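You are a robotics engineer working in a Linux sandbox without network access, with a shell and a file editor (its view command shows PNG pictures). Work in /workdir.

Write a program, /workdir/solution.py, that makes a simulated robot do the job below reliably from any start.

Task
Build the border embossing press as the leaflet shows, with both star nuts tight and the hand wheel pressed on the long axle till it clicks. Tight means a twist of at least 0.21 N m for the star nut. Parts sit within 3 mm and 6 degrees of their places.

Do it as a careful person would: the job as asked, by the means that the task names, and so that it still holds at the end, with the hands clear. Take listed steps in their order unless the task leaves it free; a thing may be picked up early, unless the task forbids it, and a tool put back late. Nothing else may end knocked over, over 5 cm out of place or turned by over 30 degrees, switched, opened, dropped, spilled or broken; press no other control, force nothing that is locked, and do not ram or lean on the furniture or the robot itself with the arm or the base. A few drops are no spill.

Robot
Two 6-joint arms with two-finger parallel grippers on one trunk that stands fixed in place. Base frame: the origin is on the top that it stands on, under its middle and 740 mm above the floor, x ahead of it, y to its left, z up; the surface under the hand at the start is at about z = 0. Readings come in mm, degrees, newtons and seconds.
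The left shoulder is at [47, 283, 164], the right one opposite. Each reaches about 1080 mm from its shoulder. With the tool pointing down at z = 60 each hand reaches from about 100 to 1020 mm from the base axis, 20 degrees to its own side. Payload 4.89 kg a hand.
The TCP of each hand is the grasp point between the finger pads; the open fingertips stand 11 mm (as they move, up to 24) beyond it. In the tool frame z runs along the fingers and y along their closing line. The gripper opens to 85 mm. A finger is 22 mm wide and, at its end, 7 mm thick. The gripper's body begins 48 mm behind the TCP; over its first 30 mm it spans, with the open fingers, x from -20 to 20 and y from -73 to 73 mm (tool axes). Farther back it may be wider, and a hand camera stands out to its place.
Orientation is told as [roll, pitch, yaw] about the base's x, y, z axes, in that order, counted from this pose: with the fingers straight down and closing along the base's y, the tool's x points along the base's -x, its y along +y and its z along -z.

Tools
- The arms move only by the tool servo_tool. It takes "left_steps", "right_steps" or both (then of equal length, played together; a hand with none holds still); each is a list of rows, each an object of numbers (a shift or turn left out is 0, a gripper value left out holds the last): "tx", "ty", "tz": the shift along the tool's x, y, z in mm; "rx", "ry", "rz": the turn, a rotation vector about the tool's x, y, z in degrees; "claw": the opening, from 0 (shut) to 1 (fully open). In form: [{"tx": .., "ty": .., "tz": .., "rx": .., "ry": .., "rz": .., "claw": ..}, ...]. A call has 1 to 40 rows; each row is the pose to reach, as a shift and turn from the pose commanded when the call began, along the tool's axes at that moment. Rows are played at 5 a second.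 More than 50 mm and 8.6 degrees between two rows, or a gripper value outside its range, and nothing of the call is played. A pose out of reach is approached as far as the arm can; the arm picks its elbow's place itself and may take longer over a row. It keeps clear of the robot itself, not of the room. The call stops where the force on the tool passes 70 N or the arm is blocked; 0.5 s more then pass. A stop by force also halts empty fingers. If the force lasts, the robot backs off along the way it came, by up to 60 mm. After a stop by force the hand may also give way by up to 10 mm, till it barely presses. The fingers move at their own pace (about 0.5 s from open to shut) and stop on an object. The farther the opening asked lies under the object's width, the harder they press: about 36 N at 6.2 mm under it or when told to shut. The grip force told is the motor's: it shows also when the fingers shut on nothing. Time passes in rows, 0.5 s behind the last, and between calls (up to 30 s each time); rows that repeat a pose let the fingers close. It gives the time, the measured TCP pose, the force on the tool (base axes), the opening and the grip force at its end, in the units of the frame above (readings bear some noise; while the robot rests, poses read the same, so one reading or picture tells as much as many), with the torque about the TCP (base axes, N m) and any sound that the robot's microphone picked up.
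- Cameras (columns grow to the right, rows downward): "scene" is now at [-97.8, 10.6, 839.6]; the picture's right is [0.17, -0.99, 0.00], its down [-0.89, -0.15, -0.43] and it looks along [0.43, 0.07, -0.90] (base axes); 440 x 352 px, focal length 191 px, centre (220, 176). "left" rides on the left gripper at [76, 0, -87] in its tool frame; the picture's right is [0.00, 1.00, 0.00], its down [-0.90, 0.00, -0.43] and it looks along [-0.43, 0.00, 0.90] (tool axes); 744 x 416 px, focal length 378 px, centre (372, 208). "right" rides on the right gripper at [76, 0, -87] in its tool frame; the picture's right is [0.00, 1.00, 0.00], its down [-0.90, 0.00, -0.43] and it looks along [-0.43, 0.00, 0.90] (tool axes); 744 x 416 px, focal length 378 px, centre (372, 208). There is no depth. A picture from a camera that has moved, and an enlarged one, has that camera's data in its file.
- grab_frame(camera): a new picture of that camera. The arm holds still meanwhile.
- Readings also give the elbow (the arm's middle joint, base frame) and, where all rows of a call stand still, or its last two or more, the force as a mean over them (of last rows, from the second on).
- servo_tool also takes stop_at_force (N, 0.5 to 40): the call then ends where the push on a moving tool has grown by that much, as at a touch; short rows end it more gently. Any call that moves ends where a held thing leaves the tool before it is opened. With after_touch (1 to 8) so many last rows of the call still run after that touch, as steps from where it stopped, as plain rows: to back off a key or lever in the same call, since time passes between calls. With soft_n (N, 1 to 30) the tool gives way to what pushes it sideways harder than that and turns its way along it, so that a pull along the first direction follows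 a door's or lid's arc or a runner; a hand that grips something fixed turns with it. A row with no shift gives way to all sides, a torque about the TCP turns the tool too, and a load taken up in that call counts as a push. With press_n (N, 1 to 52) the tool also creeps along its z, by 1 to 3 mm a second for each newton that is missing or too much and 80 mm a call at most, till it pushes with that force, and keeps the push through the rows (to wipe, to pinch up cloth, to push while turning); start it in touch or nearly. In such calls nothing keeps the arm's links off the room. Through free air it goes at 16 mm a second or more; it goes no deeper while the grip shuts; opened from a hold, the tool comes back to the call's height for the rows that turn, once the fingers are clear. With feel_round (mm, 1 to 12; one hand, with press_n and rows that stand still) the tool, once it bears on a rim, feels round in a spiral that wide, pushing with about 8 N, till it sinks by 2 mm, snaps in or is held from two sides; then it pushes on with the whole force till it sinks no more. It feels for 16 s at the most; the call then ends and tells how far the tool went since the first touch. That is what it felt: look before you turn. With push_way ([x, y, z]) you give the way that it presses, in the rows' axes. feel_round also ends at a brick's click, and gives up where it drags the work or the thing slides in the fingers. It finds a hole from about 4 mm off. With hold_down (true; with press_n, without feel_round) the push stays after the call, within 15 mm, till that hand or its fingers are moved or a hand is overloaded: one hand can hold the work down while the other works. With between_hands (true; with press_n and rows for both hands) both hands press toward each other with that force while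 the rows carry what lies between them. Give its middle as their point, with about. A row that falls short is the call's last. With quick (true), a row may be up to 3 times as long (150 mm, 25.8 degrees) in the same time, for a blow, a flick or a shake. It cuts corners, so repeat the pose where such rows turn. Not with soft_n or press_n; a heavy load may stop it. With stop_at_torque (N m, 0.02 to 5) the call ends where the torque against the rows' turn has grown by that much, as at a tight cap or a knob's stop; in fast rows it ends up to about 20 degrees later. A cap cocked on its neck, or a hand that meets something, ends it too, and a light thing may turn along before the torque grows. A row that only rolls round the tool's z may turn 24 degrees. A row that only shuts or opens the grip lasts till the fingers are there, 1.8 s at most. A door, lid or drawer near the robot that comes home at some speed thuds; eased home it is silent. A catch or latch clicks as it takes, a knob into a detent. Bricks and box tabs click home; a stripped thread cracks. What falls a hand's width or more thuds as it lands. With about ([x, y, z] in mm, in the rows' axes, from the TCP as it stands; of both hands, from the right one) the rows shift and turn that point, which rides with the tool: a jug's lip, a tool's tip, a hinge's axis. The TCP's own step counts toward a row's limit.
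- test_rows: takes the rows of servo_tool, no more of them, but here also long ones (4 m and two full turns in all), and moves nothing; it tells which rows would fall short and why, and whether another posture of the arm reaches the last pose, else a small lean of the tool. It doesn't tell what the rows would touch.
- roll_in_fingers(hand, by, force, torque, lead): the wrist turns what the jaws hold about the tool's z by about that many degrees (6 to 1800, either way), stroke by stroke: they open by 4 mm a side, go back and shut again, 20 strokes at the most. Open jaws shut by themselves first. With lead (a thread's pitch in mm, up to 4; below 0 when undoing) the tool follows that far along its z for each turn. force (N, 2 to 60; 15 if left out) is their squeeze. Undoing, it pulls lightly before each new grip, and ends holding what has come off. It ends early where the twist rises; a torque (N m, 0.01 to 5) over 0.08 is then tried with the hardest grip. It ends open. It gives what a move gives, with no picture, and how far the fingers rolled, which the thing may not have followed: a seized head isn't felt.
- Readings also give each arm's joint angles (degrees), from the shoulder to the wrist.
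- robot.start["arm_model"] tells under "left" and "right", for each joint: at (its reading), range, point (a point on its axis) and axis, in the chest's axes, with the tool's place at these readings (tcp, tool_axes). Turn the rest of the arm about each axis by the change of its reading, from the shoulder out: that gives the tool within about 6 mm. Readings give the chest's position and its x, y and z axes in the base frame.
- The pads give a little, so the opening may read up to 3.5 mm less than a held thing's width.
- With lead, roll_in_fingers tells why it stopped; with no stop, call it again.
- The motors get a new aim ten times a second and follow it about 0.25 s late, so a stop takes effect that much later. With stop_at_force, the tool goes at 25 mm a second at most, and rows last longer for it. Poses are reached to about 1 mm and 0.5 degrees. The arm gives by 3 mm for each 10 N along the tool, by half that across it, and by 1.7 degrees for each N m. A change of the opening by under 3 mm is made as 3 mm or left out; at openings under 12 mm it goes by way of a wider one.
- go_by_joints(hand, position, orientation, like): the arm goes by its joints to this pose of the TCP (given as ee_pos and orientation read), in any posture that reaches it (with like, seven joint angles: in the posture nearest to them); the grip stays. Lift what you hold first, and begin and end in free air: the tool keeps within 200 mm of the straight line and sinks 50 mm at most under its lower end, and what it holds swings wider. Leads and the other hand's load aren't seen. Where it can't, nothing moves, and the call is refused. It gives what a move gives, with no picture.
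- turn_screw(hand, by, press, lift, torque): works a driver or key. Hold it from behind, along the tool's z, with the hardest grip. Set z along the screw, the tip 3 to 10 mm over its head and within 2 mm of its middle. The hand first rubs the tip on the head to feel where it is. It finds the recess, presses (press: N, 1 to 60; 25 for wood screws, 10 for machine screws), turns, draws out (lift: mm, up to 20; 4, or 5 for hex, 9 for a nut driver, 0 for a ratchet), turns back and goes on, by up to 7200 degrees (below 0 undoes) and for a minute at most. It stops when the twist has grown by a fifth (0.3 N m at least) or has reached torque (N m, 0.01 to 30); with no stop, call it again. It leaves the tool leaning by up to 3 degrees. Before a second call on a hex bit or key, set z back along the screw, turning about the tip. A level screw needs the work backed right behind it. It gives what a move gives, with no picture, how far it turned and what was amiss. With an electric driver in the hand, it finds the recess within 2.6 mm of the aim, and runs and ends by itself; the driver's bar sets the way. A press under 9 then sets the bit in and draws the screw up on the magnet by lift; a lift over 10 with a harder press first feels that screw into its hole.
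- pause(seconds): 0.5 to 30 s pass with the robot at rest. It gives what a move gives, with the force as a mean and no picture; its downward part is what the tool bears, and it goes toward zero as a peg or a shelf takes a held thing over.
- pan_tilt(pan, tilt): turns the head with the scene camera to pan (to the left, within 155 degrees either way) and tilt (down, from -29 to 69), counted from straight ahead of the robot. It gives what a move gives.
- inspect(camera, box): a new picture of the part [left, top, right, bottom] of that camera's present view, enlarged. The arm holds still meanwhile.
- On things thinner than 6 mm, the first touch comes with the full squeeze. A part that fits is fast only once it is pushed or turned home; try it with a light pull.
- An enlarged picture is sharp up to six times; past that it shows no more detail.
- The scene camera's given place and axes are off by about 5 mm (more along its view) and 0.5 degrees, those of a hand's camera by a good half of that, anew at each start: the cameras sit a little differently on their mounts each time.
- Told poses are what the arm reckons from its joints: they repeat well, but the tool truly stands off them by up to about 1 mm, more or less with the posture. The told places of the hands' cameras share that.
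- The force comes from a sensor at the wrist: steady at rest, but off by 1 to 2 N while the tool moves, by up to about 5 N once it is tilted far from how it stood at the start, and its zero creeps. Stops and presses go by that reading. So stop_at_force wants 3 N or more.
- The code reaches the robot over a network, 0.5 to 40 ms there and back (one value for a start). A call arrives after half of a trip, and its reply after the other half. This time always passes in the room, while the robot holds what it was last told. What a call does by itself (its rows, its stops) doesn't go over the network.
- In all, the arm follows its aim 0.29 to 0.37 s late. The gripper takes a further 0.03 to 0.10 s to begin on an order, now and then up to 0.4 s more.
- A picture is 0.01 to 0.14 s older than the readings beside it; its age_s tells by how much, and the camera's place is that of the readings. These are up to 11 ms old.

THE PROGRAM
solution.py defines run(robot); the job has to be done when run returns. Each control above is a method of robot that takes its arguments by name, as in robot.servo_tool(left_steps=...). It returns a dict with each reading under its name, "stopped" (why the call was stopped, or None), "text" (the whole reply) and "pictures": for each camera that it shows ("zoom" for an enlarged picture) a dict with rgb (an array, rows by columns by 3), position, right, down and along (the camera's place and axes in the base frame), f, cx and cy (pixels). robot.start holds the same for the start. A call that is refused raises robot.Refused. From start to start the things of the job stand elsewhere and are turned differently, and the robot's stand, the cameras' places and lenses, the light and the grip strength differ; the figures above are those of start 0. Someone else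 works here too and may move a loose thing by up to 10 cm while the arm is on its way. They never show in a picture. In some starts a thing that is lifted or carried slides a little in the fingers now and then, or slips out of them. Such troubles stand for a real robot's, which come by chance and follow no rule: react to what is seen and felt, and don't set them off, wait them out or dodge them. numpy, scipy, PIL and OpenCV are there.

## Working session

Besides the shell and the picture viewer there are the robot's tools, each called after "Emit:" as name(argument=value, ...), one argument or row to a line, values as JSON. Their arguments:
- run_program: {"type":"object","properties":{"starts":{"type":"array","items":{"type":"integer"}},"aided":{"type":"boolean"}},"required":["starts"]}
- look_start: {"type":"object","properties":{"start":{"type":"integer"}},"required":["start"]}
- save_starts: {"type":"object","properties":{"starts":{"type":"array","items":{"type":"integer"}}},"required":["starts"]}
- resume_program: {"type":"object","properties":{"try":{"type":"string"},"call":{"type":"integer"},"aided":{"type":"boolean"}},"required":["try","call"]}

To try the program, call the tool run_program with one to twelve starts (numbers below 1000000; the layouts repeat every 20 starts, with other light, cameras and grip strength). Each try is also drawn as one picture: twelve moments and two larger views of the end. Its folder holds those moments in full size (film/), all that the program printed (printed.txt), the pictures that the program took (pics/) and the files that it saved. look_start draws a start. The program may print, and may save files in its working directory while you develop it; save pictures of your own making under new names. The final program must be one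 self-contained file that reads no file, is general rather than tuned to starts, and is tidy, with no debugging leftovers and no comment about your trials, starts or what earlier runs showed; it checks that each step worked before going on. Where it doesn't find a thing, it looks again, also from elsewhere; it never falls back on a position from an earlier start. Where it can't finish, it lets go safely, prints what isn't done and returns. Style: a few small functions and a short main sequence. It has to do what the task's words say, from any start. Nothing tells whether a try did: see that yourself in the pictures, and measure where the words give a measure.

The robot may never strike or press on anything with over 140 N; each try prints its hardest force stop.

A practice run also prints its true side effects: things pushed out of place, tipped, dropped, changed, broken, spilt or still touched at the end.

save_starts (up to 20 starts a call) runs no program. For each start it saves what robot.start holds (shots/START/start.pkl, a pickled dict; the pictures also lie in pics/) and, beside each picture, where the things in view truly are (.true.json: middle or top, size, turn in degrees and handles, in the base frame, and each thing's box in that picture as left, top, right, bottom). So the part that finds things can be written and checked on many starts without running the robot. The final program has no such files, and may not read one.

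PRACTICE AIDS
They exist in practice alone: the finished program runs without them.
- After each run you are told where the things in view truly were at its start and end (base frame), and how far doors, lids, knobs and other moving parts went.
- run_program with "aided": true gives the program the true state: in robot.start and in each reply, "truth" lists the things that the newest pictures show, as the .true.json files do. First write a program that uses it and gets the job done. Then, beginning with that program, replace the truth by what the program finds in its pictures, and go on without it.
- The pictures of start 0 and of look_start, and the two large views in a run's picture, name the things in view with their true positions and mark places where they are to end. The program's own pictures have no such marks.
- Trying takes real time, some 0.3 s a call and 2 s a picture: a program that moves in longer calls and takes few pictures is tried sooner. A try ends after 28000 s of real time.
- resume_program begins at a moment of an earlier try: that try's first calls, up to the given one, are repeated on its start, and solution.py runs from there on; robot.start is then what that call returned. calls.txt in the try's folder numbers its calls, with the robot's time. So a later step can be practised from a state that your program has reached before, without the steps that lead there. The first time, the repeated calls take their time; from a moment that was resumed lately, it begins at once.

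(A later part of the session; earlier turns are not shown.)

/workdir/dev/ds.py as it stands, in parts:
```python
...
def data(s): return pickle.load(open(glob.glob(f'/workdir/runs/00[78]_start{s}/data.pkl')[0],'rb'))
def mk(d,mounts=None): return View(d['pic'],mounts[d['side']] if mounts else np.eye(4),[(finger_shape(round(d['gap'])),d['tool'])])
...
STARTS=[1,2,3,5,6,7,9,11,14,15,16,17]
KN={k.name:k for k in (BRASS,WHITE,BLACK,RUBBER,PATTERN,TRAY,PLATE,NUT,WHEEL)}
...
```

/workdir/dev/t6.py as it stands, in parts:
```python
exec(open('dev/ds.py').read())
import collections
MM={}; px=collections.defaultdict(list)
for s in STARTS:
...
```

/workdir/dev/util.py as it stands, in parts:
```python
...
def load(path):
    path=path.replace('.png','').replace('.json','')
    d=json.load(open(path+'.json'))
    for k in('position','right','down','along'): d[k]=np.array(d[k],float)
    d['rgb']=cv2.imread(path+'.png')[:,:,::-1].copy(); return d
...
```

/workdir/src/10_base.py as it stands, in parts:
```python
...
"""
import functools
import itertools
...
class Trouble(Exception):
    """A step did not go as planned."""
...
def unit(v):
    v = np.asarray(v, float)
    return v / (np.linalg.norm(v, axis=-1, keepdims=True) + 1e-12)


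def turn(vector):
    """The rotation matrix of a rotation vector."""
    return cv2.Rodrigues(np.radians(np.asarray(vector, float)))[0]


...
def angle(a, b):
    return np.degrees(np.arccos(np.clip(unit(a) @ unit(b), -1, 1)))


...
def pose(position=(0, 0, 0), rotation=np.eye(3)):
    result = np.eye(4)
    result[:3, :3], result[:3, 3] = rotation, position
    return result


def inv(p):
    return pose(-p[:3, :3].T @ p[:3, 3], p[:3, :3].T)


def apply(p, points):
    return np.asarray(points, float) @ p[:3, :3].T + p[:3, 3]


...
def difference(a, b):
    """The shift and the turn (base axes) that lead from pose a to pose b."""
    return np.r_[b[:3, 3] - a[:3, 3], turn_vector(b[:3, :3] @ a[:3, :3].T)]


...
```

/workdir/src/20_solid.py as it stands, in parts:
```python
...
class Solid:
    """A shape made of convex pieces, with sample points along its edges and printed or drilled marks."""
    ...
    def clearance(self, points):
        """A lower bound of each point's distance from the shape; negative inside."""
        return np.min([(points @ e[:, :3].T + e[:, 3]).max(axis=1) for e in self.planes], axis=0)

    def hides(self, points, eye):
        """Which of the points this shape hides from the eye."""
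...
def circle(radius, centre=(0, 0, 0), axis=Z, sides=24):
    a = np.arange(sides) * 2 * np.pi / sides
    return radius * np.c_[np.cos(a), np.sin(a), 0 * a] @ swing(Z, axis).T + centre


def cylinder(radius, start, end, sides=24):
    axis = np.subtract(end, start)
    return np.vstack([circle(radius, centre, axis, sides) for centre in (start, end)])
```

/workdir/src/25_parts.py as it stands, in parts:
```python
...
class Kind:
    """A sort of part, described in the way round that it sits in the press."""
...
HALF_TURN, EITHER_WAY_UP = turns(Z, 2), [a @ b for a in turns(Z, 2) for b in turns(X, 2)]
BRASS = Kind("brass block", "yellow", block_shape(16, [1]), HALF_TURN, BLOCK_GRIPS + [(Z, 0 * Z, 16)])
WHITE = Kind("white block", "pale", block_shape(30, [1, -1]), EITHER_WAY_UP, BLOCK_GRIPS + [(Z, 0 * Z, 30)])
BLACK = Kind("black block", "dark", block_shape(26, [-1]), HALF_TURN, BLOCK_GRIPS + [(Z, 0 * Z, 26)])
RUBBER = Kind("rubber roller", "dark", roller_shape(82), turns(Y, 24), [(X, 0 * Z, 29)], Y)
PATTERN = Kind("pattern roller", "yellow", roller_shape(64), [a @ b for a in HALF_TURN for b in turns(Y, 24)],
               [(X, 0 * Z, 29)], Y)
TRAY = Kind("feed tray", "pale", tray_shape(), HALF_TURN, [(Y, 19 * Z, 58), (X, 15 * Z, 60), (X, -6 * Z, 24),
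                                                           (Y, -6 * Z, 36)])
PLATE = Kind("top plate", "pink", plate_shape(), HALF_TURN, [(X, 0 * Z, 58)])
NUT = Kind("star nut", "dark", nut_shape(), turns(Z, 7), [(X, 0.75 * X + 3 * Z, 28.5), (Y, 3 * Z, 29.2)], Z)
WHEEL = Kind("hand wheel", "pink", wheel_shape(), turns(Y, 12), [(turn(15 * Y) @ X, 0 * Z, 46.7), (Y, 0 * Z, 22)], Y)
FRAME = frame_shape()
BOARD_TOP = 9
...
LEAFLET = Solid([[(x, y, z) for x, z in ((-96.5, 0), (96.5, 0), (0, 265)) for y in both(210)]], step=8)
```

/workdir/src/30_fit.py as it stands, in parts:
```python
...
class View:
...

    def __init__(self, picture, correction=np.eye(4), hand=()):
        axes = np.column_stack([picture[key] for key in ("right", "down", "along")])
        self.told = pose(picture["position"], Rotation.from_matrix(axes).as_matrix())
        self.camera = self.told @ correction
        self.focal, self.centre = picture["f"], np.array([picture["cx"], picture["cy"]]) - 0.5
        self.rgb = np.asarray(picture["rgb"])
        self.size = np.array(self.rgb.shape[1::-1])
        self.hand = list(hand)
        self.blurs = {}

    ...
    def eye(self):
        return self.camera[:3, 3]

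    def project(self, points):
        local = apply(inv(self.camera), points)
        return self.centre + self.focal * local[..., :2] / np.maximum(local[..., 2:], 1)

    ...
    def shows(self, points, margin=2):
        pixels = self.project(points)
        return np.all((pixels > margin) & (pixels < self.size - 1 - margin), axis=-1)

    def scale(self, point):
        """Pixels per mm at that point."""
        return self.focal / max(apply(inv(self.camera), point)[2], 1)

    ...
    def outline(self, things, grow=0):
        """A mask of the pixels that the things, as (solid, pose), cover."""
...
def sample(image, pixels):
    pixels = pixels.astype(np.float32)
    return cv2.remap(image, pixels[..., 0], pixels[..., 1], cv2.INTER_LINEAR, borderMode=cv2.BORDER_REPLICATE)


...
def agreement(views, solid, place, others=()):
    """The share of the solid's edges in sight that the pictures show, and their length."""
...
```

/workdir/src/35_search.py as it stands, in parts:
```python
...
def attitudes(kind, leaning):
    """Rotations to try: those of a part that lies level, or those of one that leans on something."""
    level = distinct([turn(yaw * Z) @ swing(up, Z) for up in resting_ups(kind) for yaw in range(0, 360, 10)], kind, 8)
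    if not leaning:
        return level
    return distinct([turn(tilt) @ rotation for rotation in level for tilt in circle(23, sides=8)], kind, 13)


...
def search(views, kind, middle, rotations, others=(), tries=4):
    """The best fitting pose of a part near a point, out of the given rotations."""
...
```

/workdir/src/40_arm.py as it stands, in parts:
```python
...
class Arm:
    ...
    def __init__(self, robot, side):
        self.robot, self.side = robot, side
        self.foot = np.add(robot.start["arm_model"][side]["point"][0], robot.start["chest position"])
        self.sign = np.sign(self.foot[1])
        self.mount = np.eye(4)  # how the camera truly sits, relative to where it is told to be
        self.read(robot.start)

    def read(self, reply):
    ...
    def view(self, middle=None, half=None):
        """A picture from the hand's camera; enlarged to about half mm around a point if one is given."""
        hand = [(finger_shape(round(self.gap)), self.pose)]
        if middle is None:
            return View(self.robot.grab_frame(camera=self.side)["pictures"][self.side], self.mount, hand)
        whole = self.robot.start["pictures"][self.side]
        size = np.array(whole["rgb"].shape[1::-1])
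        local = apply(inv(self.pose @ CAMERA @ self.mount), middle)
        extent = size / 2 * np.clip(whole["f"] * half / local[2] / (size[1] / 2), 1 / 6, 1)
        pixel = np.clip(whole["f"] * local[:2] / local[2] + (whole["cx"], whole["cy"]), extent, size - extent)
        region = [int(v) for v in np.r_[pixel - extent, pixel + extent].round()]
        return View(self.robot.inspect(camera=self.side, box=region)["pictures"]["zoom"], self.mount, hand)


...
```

```bash
cd /workdir; cat > src/50_bench.py <<'E'
# ---------------------------------------------------------------- finding things on the bench

CELL = 2
GRID = np.mgrid[40:820:CELL, -800:950:CELL].transpose(1, 2, 0).astype(float)
NEEDED = {BRASS: 2, RUBBER: 1, WHITE: 2, PATTERN: 1, BLACK: 2, TRAY: 2, PLATE: 1, NUT: 2, WHEEL: 1}
ARM_FOOT = Solid([cylinder(80, -164 * Z, 0 * Z, 12)])


def hues(view):
    """Warmth, greenness and brightness of each pixel, relative to the board's colour for that camera."""
    red, green, blue = cv2.split(cv2.GaussianBlur(np.log(view.rgb.astype(np.float32) + 8), (0, 0), 1))
    return np.dstack([red - blue, green - (red + blue) / 2, (red + green + blue) / 3]) - view.blue


def board_colour(views):
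    pixels = np.vstack([(hues(view) + view.blue)[::4, ::4].reshape(-1, 3) for view in views])
    return np.median(pixels[pixels[:, 0] < np.percentile(pixels[:, 0], 3) + 0.25], axis=0)


def colour_masks(hue, wood=1.05):
    """Which pixels have which colour; neutral ones must be less warm than the wood beside them."""
    warm, green, bright = np.moveaxis(hue, -1, 0)
    pink, yellow = green < -0.25, (green > 0.13) & (warm > wood + 0.1) | (green > 0.2)
    neutral = (warm > 0.25) & (warm < wood - 0.17) & ~pink & ~yellow
    return {"blue": warm < 0.22, "pink": pink, "yellow": yellow, "neutral": neutral,
            "pale": neutral & (bright > -0.45), "dark": neutral & (bright < 0.15)}


def colour_share(views, kind, place, others=()):
    """How much of a part's outline has its colour, and how much of it is in sight."""
    hits = seen = 0
    for view in views:
        inside = view.outline([(kind.solid, place)]) & ~view.outline(view.hand + list(others))
        hits += colour_masks(hues(view)[inside])[kind.colour].sum()
        seen += inside.sum()
    return hits / max(seen, 1), seen


def largest_region(mask):
    mask = cv2.morphologyEx(mask.astype(np.uint8), cv2.MORPH_OPEN, np.ones((3, 3), np.uint8))
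    count, labels, stats, _ = cv2.connectedComponentsWithStats(cv2.dilate(mask, np.ones((7, 7), np.uint8)))
    if count < 2:
        raise Trouble("the bench doesn't look as expected")
    return GRID[(labels == 1 + np.argmax(stats[1:, cv2.CC_STAT_AREA])) & (mask > 0)]


def colour_map(views, level, known=(), board=None):
    """For each colour, the cells of a level plane that show it in most views; and the cells seen at all."""
    points = np.dstack([GRID, np.full(GRID.shape[:2], level)])
    votes, seen = collections.defaultdict(float), 0
    for view in views:
        pixels = view.project(points)
        hidden = view.outline(view.hand + list(known), grow=3).astype(np.float32)
        shown = view.shows(points) & (sample(hidden, pixels) < 0.5)
        hue = sample(hues(view).astype(np.float32), pixels)
        wooden = (shown & (hue[..., 0] > 0.75) & (hue[..., 0] < 1.3) & (abs(hue[..., 1]) < 0.13)).astype(np.float32)
        wood = (cv2.blur(hue[..., 0] * wooden, (61, 61)) + 0.009) / (cv2.blur(wooden, (61, 61)) + 0.01)
        if board is not None:
            wood[np.all(abs(apply(inv(board), points)[..., :2]) < (150, 375), axis=-1)] = 1.0
        for colour, mask in colour_masks(hue, wood).items():
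            votes[colour] += mask & shown
        seen = seen + shown
    return {colour: vote > 0.6 * seen for colour, vote in votes.items()}, seen > 0


def spots(mask):
    """The middles and radii of the blobs in a map; a long or lumpy blob gives several."""
    mask = cv2.morphologyEx(mask.astype(np.uint8), cv2.MORPH_OPEN, np.ones((2, 2), np.uint8))
    depth = cv2.distanceTransform(cv2.morphologyEx(mask, cv2.MORPH_CLOSE, np.ones((5, 5), np.uint8)), cv2.DIST_L2, 5)
    depth = cv2.GaussianBlur(depth, (0, 0), 1) * CELL
    left, found = depth.copy(), []
    while left.max() > 4.5:
        peak = np.unravel_index(np.argmax(left), left.shape)
        radius, away = depth[peak], np.linalg.norm(GRID - GRID[peak], axis=-1)
        labels = cv2.connectedComponents(((depth > 0.7 * radius) & (away < 3 * radius)).astype(np.uint8))[1]
        ridge = labels == labels[peak]
        if depth[ridge].max() < 1.15 * radius:
            found.append((GRID[ridge].mean(axis=0), radius))
        left[ridge | (away < radius + 6)] = 0
    return found


class Thing:
    def __init__(self, kind, place):
        self.kind, self.pose, self.built_in = kind, place, False


class Bench:
    """What is known of the board, the frame, the leaflet and the parts."""

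    def __init__(self, views, arms):
        self.things, self.clutter, self.fixed = [], [], [(ARM_FOOT, pose(arm.foot)) for arm in arms]
        middle, size, yaw = cv2.minAreaRect(largest_region(colour_map(views, BOARD_TOP)[0]["blue"]).astype(np.float32))
        if abs(min(size) - 330) > 25 or abs(max(size) - 780) > 25:
            raise Trouble("the board is not wholly in sight")
        self.board = pose((*middle, BOARD_TOP), turn(((yaw + 45) % 90 - 45) * Z))
        self.find_leaflet(views)
        self.find_frame(views)

    def on_board(self, margin):
        return np.all(abs(apply(inv(self.board), np.dstack([GRID, GRID[..., :1]]))[..., :2])
                      < np.add((165, 390), margin), axis=-1)

    def find_leaflet(self, views):
        behind = (GRID[..., 0] > self.board[0, 3]) & ~self.on_board(4) & self.on_board((110, 0))
        paper = largest_region(colour_map(views, 0)[0]["pale"] & behind)
        ys = np.unique(paper[:, 1])
        foot = np.array([paper[paper[:, 1] == y, 0].min() for y in ys])
        slope, offset = least_squares(lambda c: c[0] * ys + c[1] - foot, (0, np.median(foot)), loss="cauchy").x
        ends = np.percentile(ys[abs(slope * ys + offset - foot) < 6], (1, 99))
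        axes = turn(-np.degrees(np.arctan(slope)) * Z)
        self.fixed.append((LEAFLET, pose((slope * ends.mean() + offset, ends.mean(), 0) + 94 * axes[:, 0], axes)))

    def find_frame(self, views):
        maps = colour_map(views, BOARD_TOP + 16, board=self.board)[0]
        middle, _ = max(spots(maps["neutral"] & self.on_board(0)), key=lambda spot: spot[1])
        middle = np.array([*middle, BOARD_TOP])
        near = sorted(views, key=lambda view: np.linalg.norm(view.eye - middle))[:3]
        place = search(near, Kind("frame", "pale", FRAME, HALF_TURN, []), middle,
                       [turn(yaw * Z) for yaw in range(-90, 90, 5)])
        pink = GRID[maps["pink"]]
        self.frame = max((place, place @ pose(rotation=turn(180 * Z))), key=lambda p: np.sum(
            np.linalg.norm(pink - apply(p, (-61, -50.6, 16))[:2], axis=1) < 15))

    def solids(self, but=None):
        return [(FRAME, self.frame)] + [(t.kind.solid, t.pose) for t in self.things if t is not but]

    def loose(self, kind):
        return [thing for thing in self.things if thing.kind is kind and not thing.built_in]

    def missing(self, kind):
        return NEEDED[kind] - sum(thing.kind is kind for thing in self.things)

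    def clear_views(self, views, point, radius, but=None):
        """The views that show the surroundings of a point best."""
        points = point + np.vstack([circle(radius, sides=12), circle(radius / 2, sides=6)])

        def shown(view):
            hidden = [solid.hides(apply(inv(place), points), apply(inv(place), view.eye))
                      for solid, place in view.hand + self.solids(but) + self.fixed]
            return np.mean(view.shows(points) & ~np.any(hidden, axis=0))

        rated = sorted(((shown(view), view.scale(point) * -unit(point - view.eye)[2] ** 2, i)
                        for i, view in enumerate(views)), key=lambda r: r[0] * r[1])
        return [views[i] for share, _, i in rated if share > 0.45][:3]

    def identify(self, views, kinds, middle, but=None):
        """The best match among the kinds near a point, as (quality, kind, pose), or None."""
        near = [(s, p) for s, p in self.solids(but) if np.linalg.norm(p[:3, 3] - middle) < s.radius + 130]
        best = None
        for leaning, kind in itertools.product((False, True), kinds):
            if leaning and best and best[0] > 0.68:
                break
            place = search(views, kind, middle, attitudes(kind, leaning), near)
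            share, length = agreement(views, kind.solid, place, near)
            low = apply(place, kind.solid.corners)[:, 2].min()
            quality = share * min(1, length / (3 * kind.solid.radius * len(views))) ** 0.5
            if (-5 < low < 130 and quality > (best[0] if best else 0.45)
                    and colour_share(views, kind, place, near)[0] > 0.3):
                best = quality, kind, place
        return best

    def scan(self, views, margin=120):
        """Forgets the loose parts that the views show to be gone, and adds missing ones that they show."""
        for thing in [t for t in self.things if not t.built_in]:
            share, seen = colour_share(self.clear_views(views, thing.pose[:3, 3], 15, thing), thing.kind, thing.pose)
            if seen > 150 and share < 0.3:
                self.things.remove(thing)
        for _ in range(3):
            maps, _ = colour_map(views, 20, self.solids() + self.fixed, self.board)
            matches, unknown = [], []
            for colour in ("pink", "yellow", "neutral"):
                for xy, radius in spots(maps[colour] & self.on_board(margin)):
                    cell = tuple(((xy - GRID[0, 0]) / CELL).round().astype(int))
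                    kinds = [k for k in NEEDED if self.missing(k) and radius < 1.2 * k.solid.radius
                             and (k.colour == colour or colour == "neutral" and k.colour in ("pale", "dark") and
                                  maps[k.colour][cell[0] - 3:cell[0] + 4, cell[1] - 3:cell[1] + 4].mean() > 0.25)]
                    chosen = self.clear_views(views, np.array([*xy, 20]), radius + 8)
                    matches.append(self.identify(chosen, kinds, np.array([*xy, 20])) if chosen else None)
                    unknown.append((xy, radius))
            if not self.adopt([match for match in matches if match]) or not any(map(self.missing, NEEDED)):
                break

    def adopt(self, matches):
        """Adds the best matches that don't overlap; tells how many."""
        count = len(self.things)
        for _, kind, place in sorted(matches, key=lambda match: -match[0]):
            core = apply(place, 0.5 * kind.solid.corners)
            if self.missing(kind) and all(solid.clearance(apply(inv(p), core)).min() > 0 for solid, p in self.solids()):
                self.things.append(Thing(kind, place))
        return len(self.things) - count


E
python3 - <<'E'
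s=open('src/30_fit.py').read()
s=s.replace("def __init__(self, picture, correction=np.eye(4), hand=()):","def __init__(self, picture, correction=np.eye(4), hand=(), blue=np.zeros(3)):").replace("self.hand = list(hand)","self.hand, self.blue = list(hand), blue")
open('src/30_fit.py','w').write(s)
s=open('src/10_base.py').read().replace('import functools','import collections\nimport functools'); open('src/10_base.py','w').write(s)
s=open('src/40_arm.py').read()
s=s.replace("self.mount, hand)","self.mount, hand, self.blue)").replace("        self.read(robot.start)","        self.blue = np.zeros(3)  # the board's colour in this camera\n        self.read(robot.start)")
open('src/40_arm.py','w').write(s)
E
cat > dev/t7.py <<'E'
exec(open('dev/ds.py').read())
MM=pickle.load(open('dev/mounts.pkl','rb'))
class A:
    def __init__(s,y): s.foot=np.array([60,y,164.])
def check(b,truth):
    left=list(b.things); out=[]
    for t in truth:
        if t['name'] in KN:
            c=[x for x in left if x.kind.name==t['name'] and np.linalg.norm(x.pose[:3,3]-t['centre'])<(14 if 'rubber' in t['name'] else 7)]
            if c:
                left.remove(c[0]); tl=angle(c[0].pose[:3,2],Z)
                if c[0].kind is WHITE: tl=min(tl,180-tl)
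                if c[0].kind.spin is not Y and abs(tl-t['tilt'])>8: out.append(f"TILT {t['name']} {tl:.0f} vs {t['tilt']}")
                if c[0].kind in(WHEEL,RUBBER) and c[0].pose[1,1]<.98: out.append(f"AXIS {t['name']} {c[0].pose[:3,1].round(2)}")
            else: out.append(f"MISS {t['name']} {t['centre']}")
        if t['name']=='press leaflet': out.append(f"leaf {(b.fixed[-1][1][:2,3]-t['centre'][:2]).round()}")
        if t['name']=='press frame': out.append(f"frame {difference(pose(np.array(t['centre'])-61*Z),b.frame).round(1)[[0,1,2,5]]}")
    return out+[f"FALSE {x.kind.name} {x.pose[:3,3].round()}" for x in left]
if __name__=='__main__':
  for s in [int(a) for a in sys.argv[1:]] or STARTS:
    d=data(s); t0=time.time(); vs=[mk(v) for v in d['survey']]
    for side in ('left','right'):
        mine=[v for v,e in zip(vs,d['survey']) if e['side']==side]; blue=board_colour(mine)
        for v in mine: v.blue=blue
    b=Bench(vs,[A(420),A(-420)]); t1=time.time()
    for v,e in zip(vs,d['survey']): v.camera=v.told@MM[s][e['side']]
    b.scan(vs); print(s,b.board[:2,3].round(),check(b,d['truth']),'%.0fs %.0fs'%(t1-t0,time.time()-t1),flush=True)
E
export OMP_NUM_THREADS=1; (python3 dev/t7.py 1 2 3 5 6 7 > /tmp/a.txt 2>&1 & python3 dev/t7.py 9 11 14 15 16 17 > /tmp/b.txt 2>&1; wait); cat /tmp/a.txt /tmp/b.txt
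```

```text
1 [336.   1.] ['frame [0.8 2.1 2.8 0. ]', 'leaf [2. 2.]'] 2s 58s
2 [340.  51.] ['frame [ 4.5 -0.6  7.   0. ]', 'leaf [7. 0.]'] 2s 84s
3 [384.  99.] ['frame [-1.1 -1.4  3.7  0.1]'] 2s 39s
5 [386.  -2.] ['MISS brass block [524.0, 389.0, 17.0]', 'MISS feed tray [546.0, -360.0, 34.0]', 'frame [ 1.5 -2.8  0.1 -0. ]', 'FALSE brass block [525. 389.  27.]', 'FALSE feed tray [ 548. -359.   27.]'] 4s 78s
6 [386.  50.] ['MISS black block [287.0, 339.0, 22.0]', 'AXIS hand wheel [ 0.   -1.    0.03]', 'frame [ 0.9 -1.6  6.9 -0.1]', 'FALSE black block [523. 565.  22.]'] 2s 64s
7 [336. 200.] ['frame [-1.  -0.7 -0.3  0.5]', 'leaf [-1.  2.]'] 2s 66s
9 [384.  50.] ['MISS white block [181.0, -66.0, 15.0]', 'frame [-1.  -2.   0.2 -0.2]', 'FALSE white block [524. 564.  24.]'] 2s 78s
11 [386. 100.] ['frame [ 1.5 -0.9  2.6  0.2]'] 2s 47s
14 [386. 104.] ['frame [-0.3  0.8  2.8 -0.5]'] 2s 81s
15 [388. 100.] ['MISS feed tray [481.0, -345.0, 24.0]', 'frame [ 4.  -1.   7.1 -0.2]', 'FALSE feed tray [587. -71.  25.]'] 4s 68s
16 [381.  49.] ['TILT brass block 11 vs 0', 'MISS white block [208.0, 207.0, 20.0]', 'frame [-5.4 -2.3  7.5  0. ]', 'leaf [ 0. -5.]', 'TILT star nut 9 vs 0', 'FALSE white block [510. 538.  22.]'] 2s 74s
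17 [387.  50.] ['frame [ 2.4 -3.4  2.4  0.5]'] 2s 80s
```

```bash
cd /workdir && ls && ls src dev && wc -l src/*.py && cat src/10_base.py src/20_solid.py src/25_parts.py
```

```text
__pycache__
dev
pics
runs
shots
solution.py
src
start0
tab.py
view
dev:
D0r.npy
build.sh
dimfit.py
ds.py
lib0.py
models.py
mont.py
mounts.pkl
t1.py
t2.py
t3.py
t4.py
t5.py
t6.py
t7.py
util.py
x_collect.py

src:
10_base.py
20_solid.py
25_parts.py
30_fit.py
35_search.py
40_arm.py
50_bench.py
   76 src/10_base.py
   76 src/20_solid.py
   86 src/25_parts.py
  138 src/30_fit.py
  118 src/35_search.py
  127 src/40_arm.py
  193 src/50_bench.py
  814 total
"""Builds the border embossing press with two arms and their hand cameras.

Lengths are in mm, angles in degrees, and a pose is a 4 x 4 matrix in the base frame.
"""
import collections
import functools
import itertools

import cv2
import numpy as np
from scipy.optimize import least_squares
from scipy.spatial import ConvexHull
from scipy.spatial.transform import Rotation

X, Y, Z = np.eye(3)


class Trouble(Exception):
    """A step did not go as planned."""


# ---------------------------------------------------------------- poses

def unit(v):
    v = np.asarray(v, float)
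    return v / (np.linalg.norm(v, axis=-1, keepdims=True) + 1e-12)


def turn(vector):
    """The rotation matrix of a rotation vector."""
    return cv2.Rodrigues(np.radians(np.asarray(vector, float)))[0]


def turn_vector(rotation):
    return Rotation.from_matrix(rotation).as_rotvec(degrees=True)


def angle(a, b):
    return np.degrees(np.arccos(np.clip(unit(a) @ unit(b), -1, 1)))


def swing(a, b):
    """The least rotation that takes direction a to direction b."""
    axis = np.cross(unit(a), unit(b))
    if np.linalg.norm(axis) < 1e-6:
        axis = np.cross(a, X if abs(unit(a)[0]) < 0.9 else Y)
    return turn(unit(axis) * angle(a, b))


def pose(position=(0, 0, 0), rotation=np.eye(3)):
    result = np.eye(4)
    result[:3, :3], result[:3, 3] = rotation, position
    return result


def inv(p):
    return pose(-p[:3, :3].T @ p[:3, 3], p[:3, :3].T)


def apply(p, points):
    return np.asarray(points, float) @ p[:3, :3].T + p[:3, 3]


def shifted(p, by):
    return pose(p[:3, 3] + by, p[:3, :3])


def difference(a, b):
    """The shift and the turn (base axes) that lead from pose a to pose b."""
    return np.r_[b[:3, 3] - a[:3, 3], turn_vector(b[:3, :3] @ a[:3, :3].T)]


def nudged(p, by):
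    return pose(p[:3, 3] + by[:3], turn(by[3:]) @ p[:3, :3])


# ---------------------------------------------------------------- shapes

class Solid:
    """A shape made of convex pieces, with sample points along its edges and printed or drilled marks."""

    def __init__(self, pieces, marks=(), step=1.5):
        self.pieces = [np.asarray(piece, float) for piece in pieces]
        hulls = [ConvexHull(piece) for piece in self.pieces]
        self.planes = [np.unique(hull.equations.round(5), axis=0) for hull in hulls]
        self.corners = np.vstack(self.pieces)
        self.radius = np.linalg.norm(self.corners, axis=1).max()
        self.step = step
        self.lines = [line for hull in hulls for line in self.hull_edges(hull)]
        self.lines += [(a, b, n, n) for ring, n in marks for a, b in zip(ring, np.roll(ring, 1, 0))]
        self.samples = None

    @staticmethod
    def hull_edges(hull):
        for i, neighbours in enumerate(hull.neighbors):
            for k, j in enumerate(neighbours):
                n1, n2 = hull.equations[i, :3], hull.equations[j, :3]
                if j > i and n1 @ n2 < 0.9999:
                    a, b = hull.points[np.delete(hull.simplices[i], k)]
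                    yield a, b, n1, n2

    def edges(self):
        """Points on the outer edges: place, direction, both face normals, length, and whether sharp."""
        if self.samples is None:
            rows = []
            for a, b, n1, n2 in self.lines:
                length = np.linalg.norm(b - a)
                count = max(1, round(length / self.step))
                rows += [np.r_[a + (b - a) * (i + 0.5) / count, (b - a) / length, n1, n2, length / count]
                         for i in range(count)]
            point, along, n1, n2, length = np.split(np.array(rows), [3, 6, 9, 12], axis=1)
            bend = np.sum(n1 * n2, axis=1, keepdims=True)
            beyond = [point + 0.2 * unit(a - b * bend) - 0.02 * b for a, b in ((n1, n2), (n2, n1))]
            keep = (bend[:, 0] > 0.9999) | ((self.clearance(beyond[0]) > 0) & (self.clearance(beyond[1]) > 0))
            sharp = (bend[:, 0] < 0.8) | (bend[:, 0] > 0.9999)
            self.samples = [v[keep] for v in (point, along, n1, n2, length[:, 0], sharp)]
        return self.samples

    def clearance(self, points):
        """A lower bound of each point's distance from the shape; negative inside."""
        return np.min([(points @ e[:, :3].T + e[:, 3]).max(axis=1) for e in self.planes], axis=0)

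    def hides(self, points, eye):
        """Which of the points this shape hides from the eye."""
        hidden = np.zeros(len(points), bool)
        for e in self.planes:
            near, far = points @ e[:, :3].T + e[:, 3] + 0.02, e[:, :3] @ eye + e[:, 3] + 0.02
            cut = near / (near - far + 1e-12)
            enter = np.where(near > far, cut, 0).max(axis=1).clip(0)
            leave = np.where(near > far, 1, cut).min(axis=1)
            hidden |= enter < leave
        return hidden


def box(xs, ys, zs):
    return np.array(list(itertools.product(xs, ys, zs)), float)


def both(value):
    return -value, value


def circle(radius, centre=(0, 0, 0), axis=Z, sides=24):
    a = np.arange(sides) * 2 * np.pi / sides
    return radius * np.c_[np.cos(a), np.sin(a), 0 * a] @ swing(Z, axis).T + centre


def cylinder(radius, start, end, sides=24):
    axis = np.subtract(end, start)
    return np.vstack([circle(radius, centre, axis, sides) for centre in (start, end)])


def star(points, outer, inner, half_heights, axis=Z):
    tips, dips = circle(outer, sides=points), circle(inner, sides=2 * points)[1::2]
    return [np.array([p + z * Z for p in (0 * Z, dips[k - 1], tips[k], dips[k]) for z in half_heights])
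            @ swing(Z, axis).T for k in range(points)]


def block_shape(height, grooved):
    """A bearing block: four flanges, and a half bore in the top (1) or bottom (-1) faces named."""
    def section(x):
        dip = np.sqrt(max(5.4 ** 2 - x ** 2, 0))
        return [(x, y, s * (height / 2 - dip * (s in grooved))) for y in both(10.5) for s in both(1)]

    xs = np.r_[11.55, 5.4 * np.cos(np.linspace(0, np.pi, 6)), -11.55]
    flanges = [box((11.55 * i, 17 * i), (7.5 * j, 10.5 * j), both(height / 2)) for i in both(1) for j in both(1)]
    return Solid([section(a) + section(b) for a, b in zip(xs, xs[1:])] + flanges)


def roller_shape(right_axle):
    return Solid([cylinder(14.5, -28.1 * Y, 28.1 * Y), cylinder(7.9, -42.3 * Y, 42.3 * Y),
                  cylinder(4.7, -right_axle * Y, 64 * Y)], step=2)


def frame_shape():
    pieces = [box(both(80), both(75), (0, 16))]
    for j in both(1):
        wall, stud = (46.35 * j, 60 * j), j * STUD
        pieces += [box((12.15 * i, 27.95 * i), wall, (16, 102)) for i in both(1)]
        pieces += [box(both(12.15), wall, (16, 30)), cylinder(4, stud + 102 * Z, stud + 121.7 * Z, 16)]
        pieces += [box((a * j, (a + 4) * j), both(22.5), (16, 27.5)) for a in (33.65, 62.5)]
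        pieces += [box((33.65 * j, 66.5 * j), (18.5 * i, 22.5 * i), (16, 27.5)) for i in both(1)]
    return Solid(pieces, [(np.array([(-43.6, -50.6, 16), (-70, -64, 16), (-70, -37.2, 16)]), Z)], step=3)


def tray_shape():
    lips = [box(both(30), (26.35 * j, 29 * j), (17, 25.15)) for j in both(1)]
    return Solid([box(both(30), both(29), (13.45, 17)), box(both(12), both(17.85), (-25.15, 13.45))] + lips, step=2)


def plate_shape():
    holes = [(circle(4.7, j * STUD + 4 * k * Z), k * Z) for j in both(1) for k in both(1)]
    return Solid([box(both(29), both(66.1), both(4))], holes, step=2.5)


def nut_shape():
    return Solid(star(7, 15, 12.9, (-2.5, 8)) + [cylinder(8.5, -8 * Z, -2.5 * Z)],
                 [(circle(4.3, 8 * k * Z), k * Z) for k in both(1)])


def wheel_shape():
    return Solid(star(12, 24.15, 22.6, both(10.7), Y), [(circle(5.15, 10.7 * Y, Y), Y)], step=2)


def turns(axis, count):
    return [turn(axis * 360 * k / count) for k in range(count)]


class Kind:
    """A sort of part, described in the way round that it sits in the press."""

    def __init__(self, name, colour, solid, alike, grips, spin=None):
        self.name, self.colour, self.solid = name, colour, solid
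        self.alike = [pose(rotation=r) for r in alike]  # the turns that leave it looking the same
        self.grips = grips                              # (closing line, middle, width)
        self.spin = spin                                # the axis about which its turn in the press is free


STUD = np.array([20.05, 53.15, 0])
BLOCK_GRIPS = [(Y, 0 * Z, 21), (X, 0 * Z, 34)]
HALF_TURN, EITHER_WAY_UP = turns(Z, 2), [a @ b for a in turns(Z, 2) for b in turns(X, 2)]
BRASS = Kind("brass block", "yellow", block_shape(16, [1]), HALF_TURN, BLOCK_GRIPS + [(Z, 0 * Z, 16)])
WHITE = Kind("white block", "pale", block_shape(30, [1, -1]), EITHER_WAY_UP, BLOCK_GRIPS + [(Z, 0 * Z, 30)])
BLACK = Kind("black block", "dark", block_shape(26, [-1]), HALF_TURN, BLOCK_GRIPS + [(Z, 0 * Z, 26)])
RUBBER = Kind("rubber roller", "dark", roller_shape(82), turns(Y, 24), [(X, 0 * Z, 29)], Y)
PATTERN = Kind("pattern roller", "yellow", roller_shape(64), [a @ b for a in HALF_TURN for b in turns(Y, 24)],
               [(X, 0 * Z, 29)], Y)
TRAY = Kind("feed tray", "pale", tray_shape(), HALF_TURN, [(Y, 19 * Z, 58), (X, 15 * Z, 60), (X, -6 * Z, 24),
                                                           (Y, -6 * Z, 36)])
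PLATE = Kind("top plate", "pink", plate_shape(), HALF_TURN, [(X, 0 * Z, 58)])
NUT = Kind("star nut", "dark", nut_shape(), turns(Z, 7), [(X, 0.75 * X + 3 * Z, 28.5), (Y, 3 * Z, 29.2)], Z)
WHEEL = Kind("hand wheel", "pink", wheel_shape(), turns(Y, 12), [(turn(15 * Y) @ X, 0 * Z, 46.7), (Y, 0 * Z, 22)], Y)
FRAME = frame_shape()
BOARD_TOP = 9
BOARD = Solid([box(both(165), both(390), (-BOARD_TOP, 0))], step=8)
LEAFLET = Solid([[(x, y, z) for x, z in ((-96.5, 0), (96.5, 0), (0, 265)) for y in both(210)]], step=8)
```

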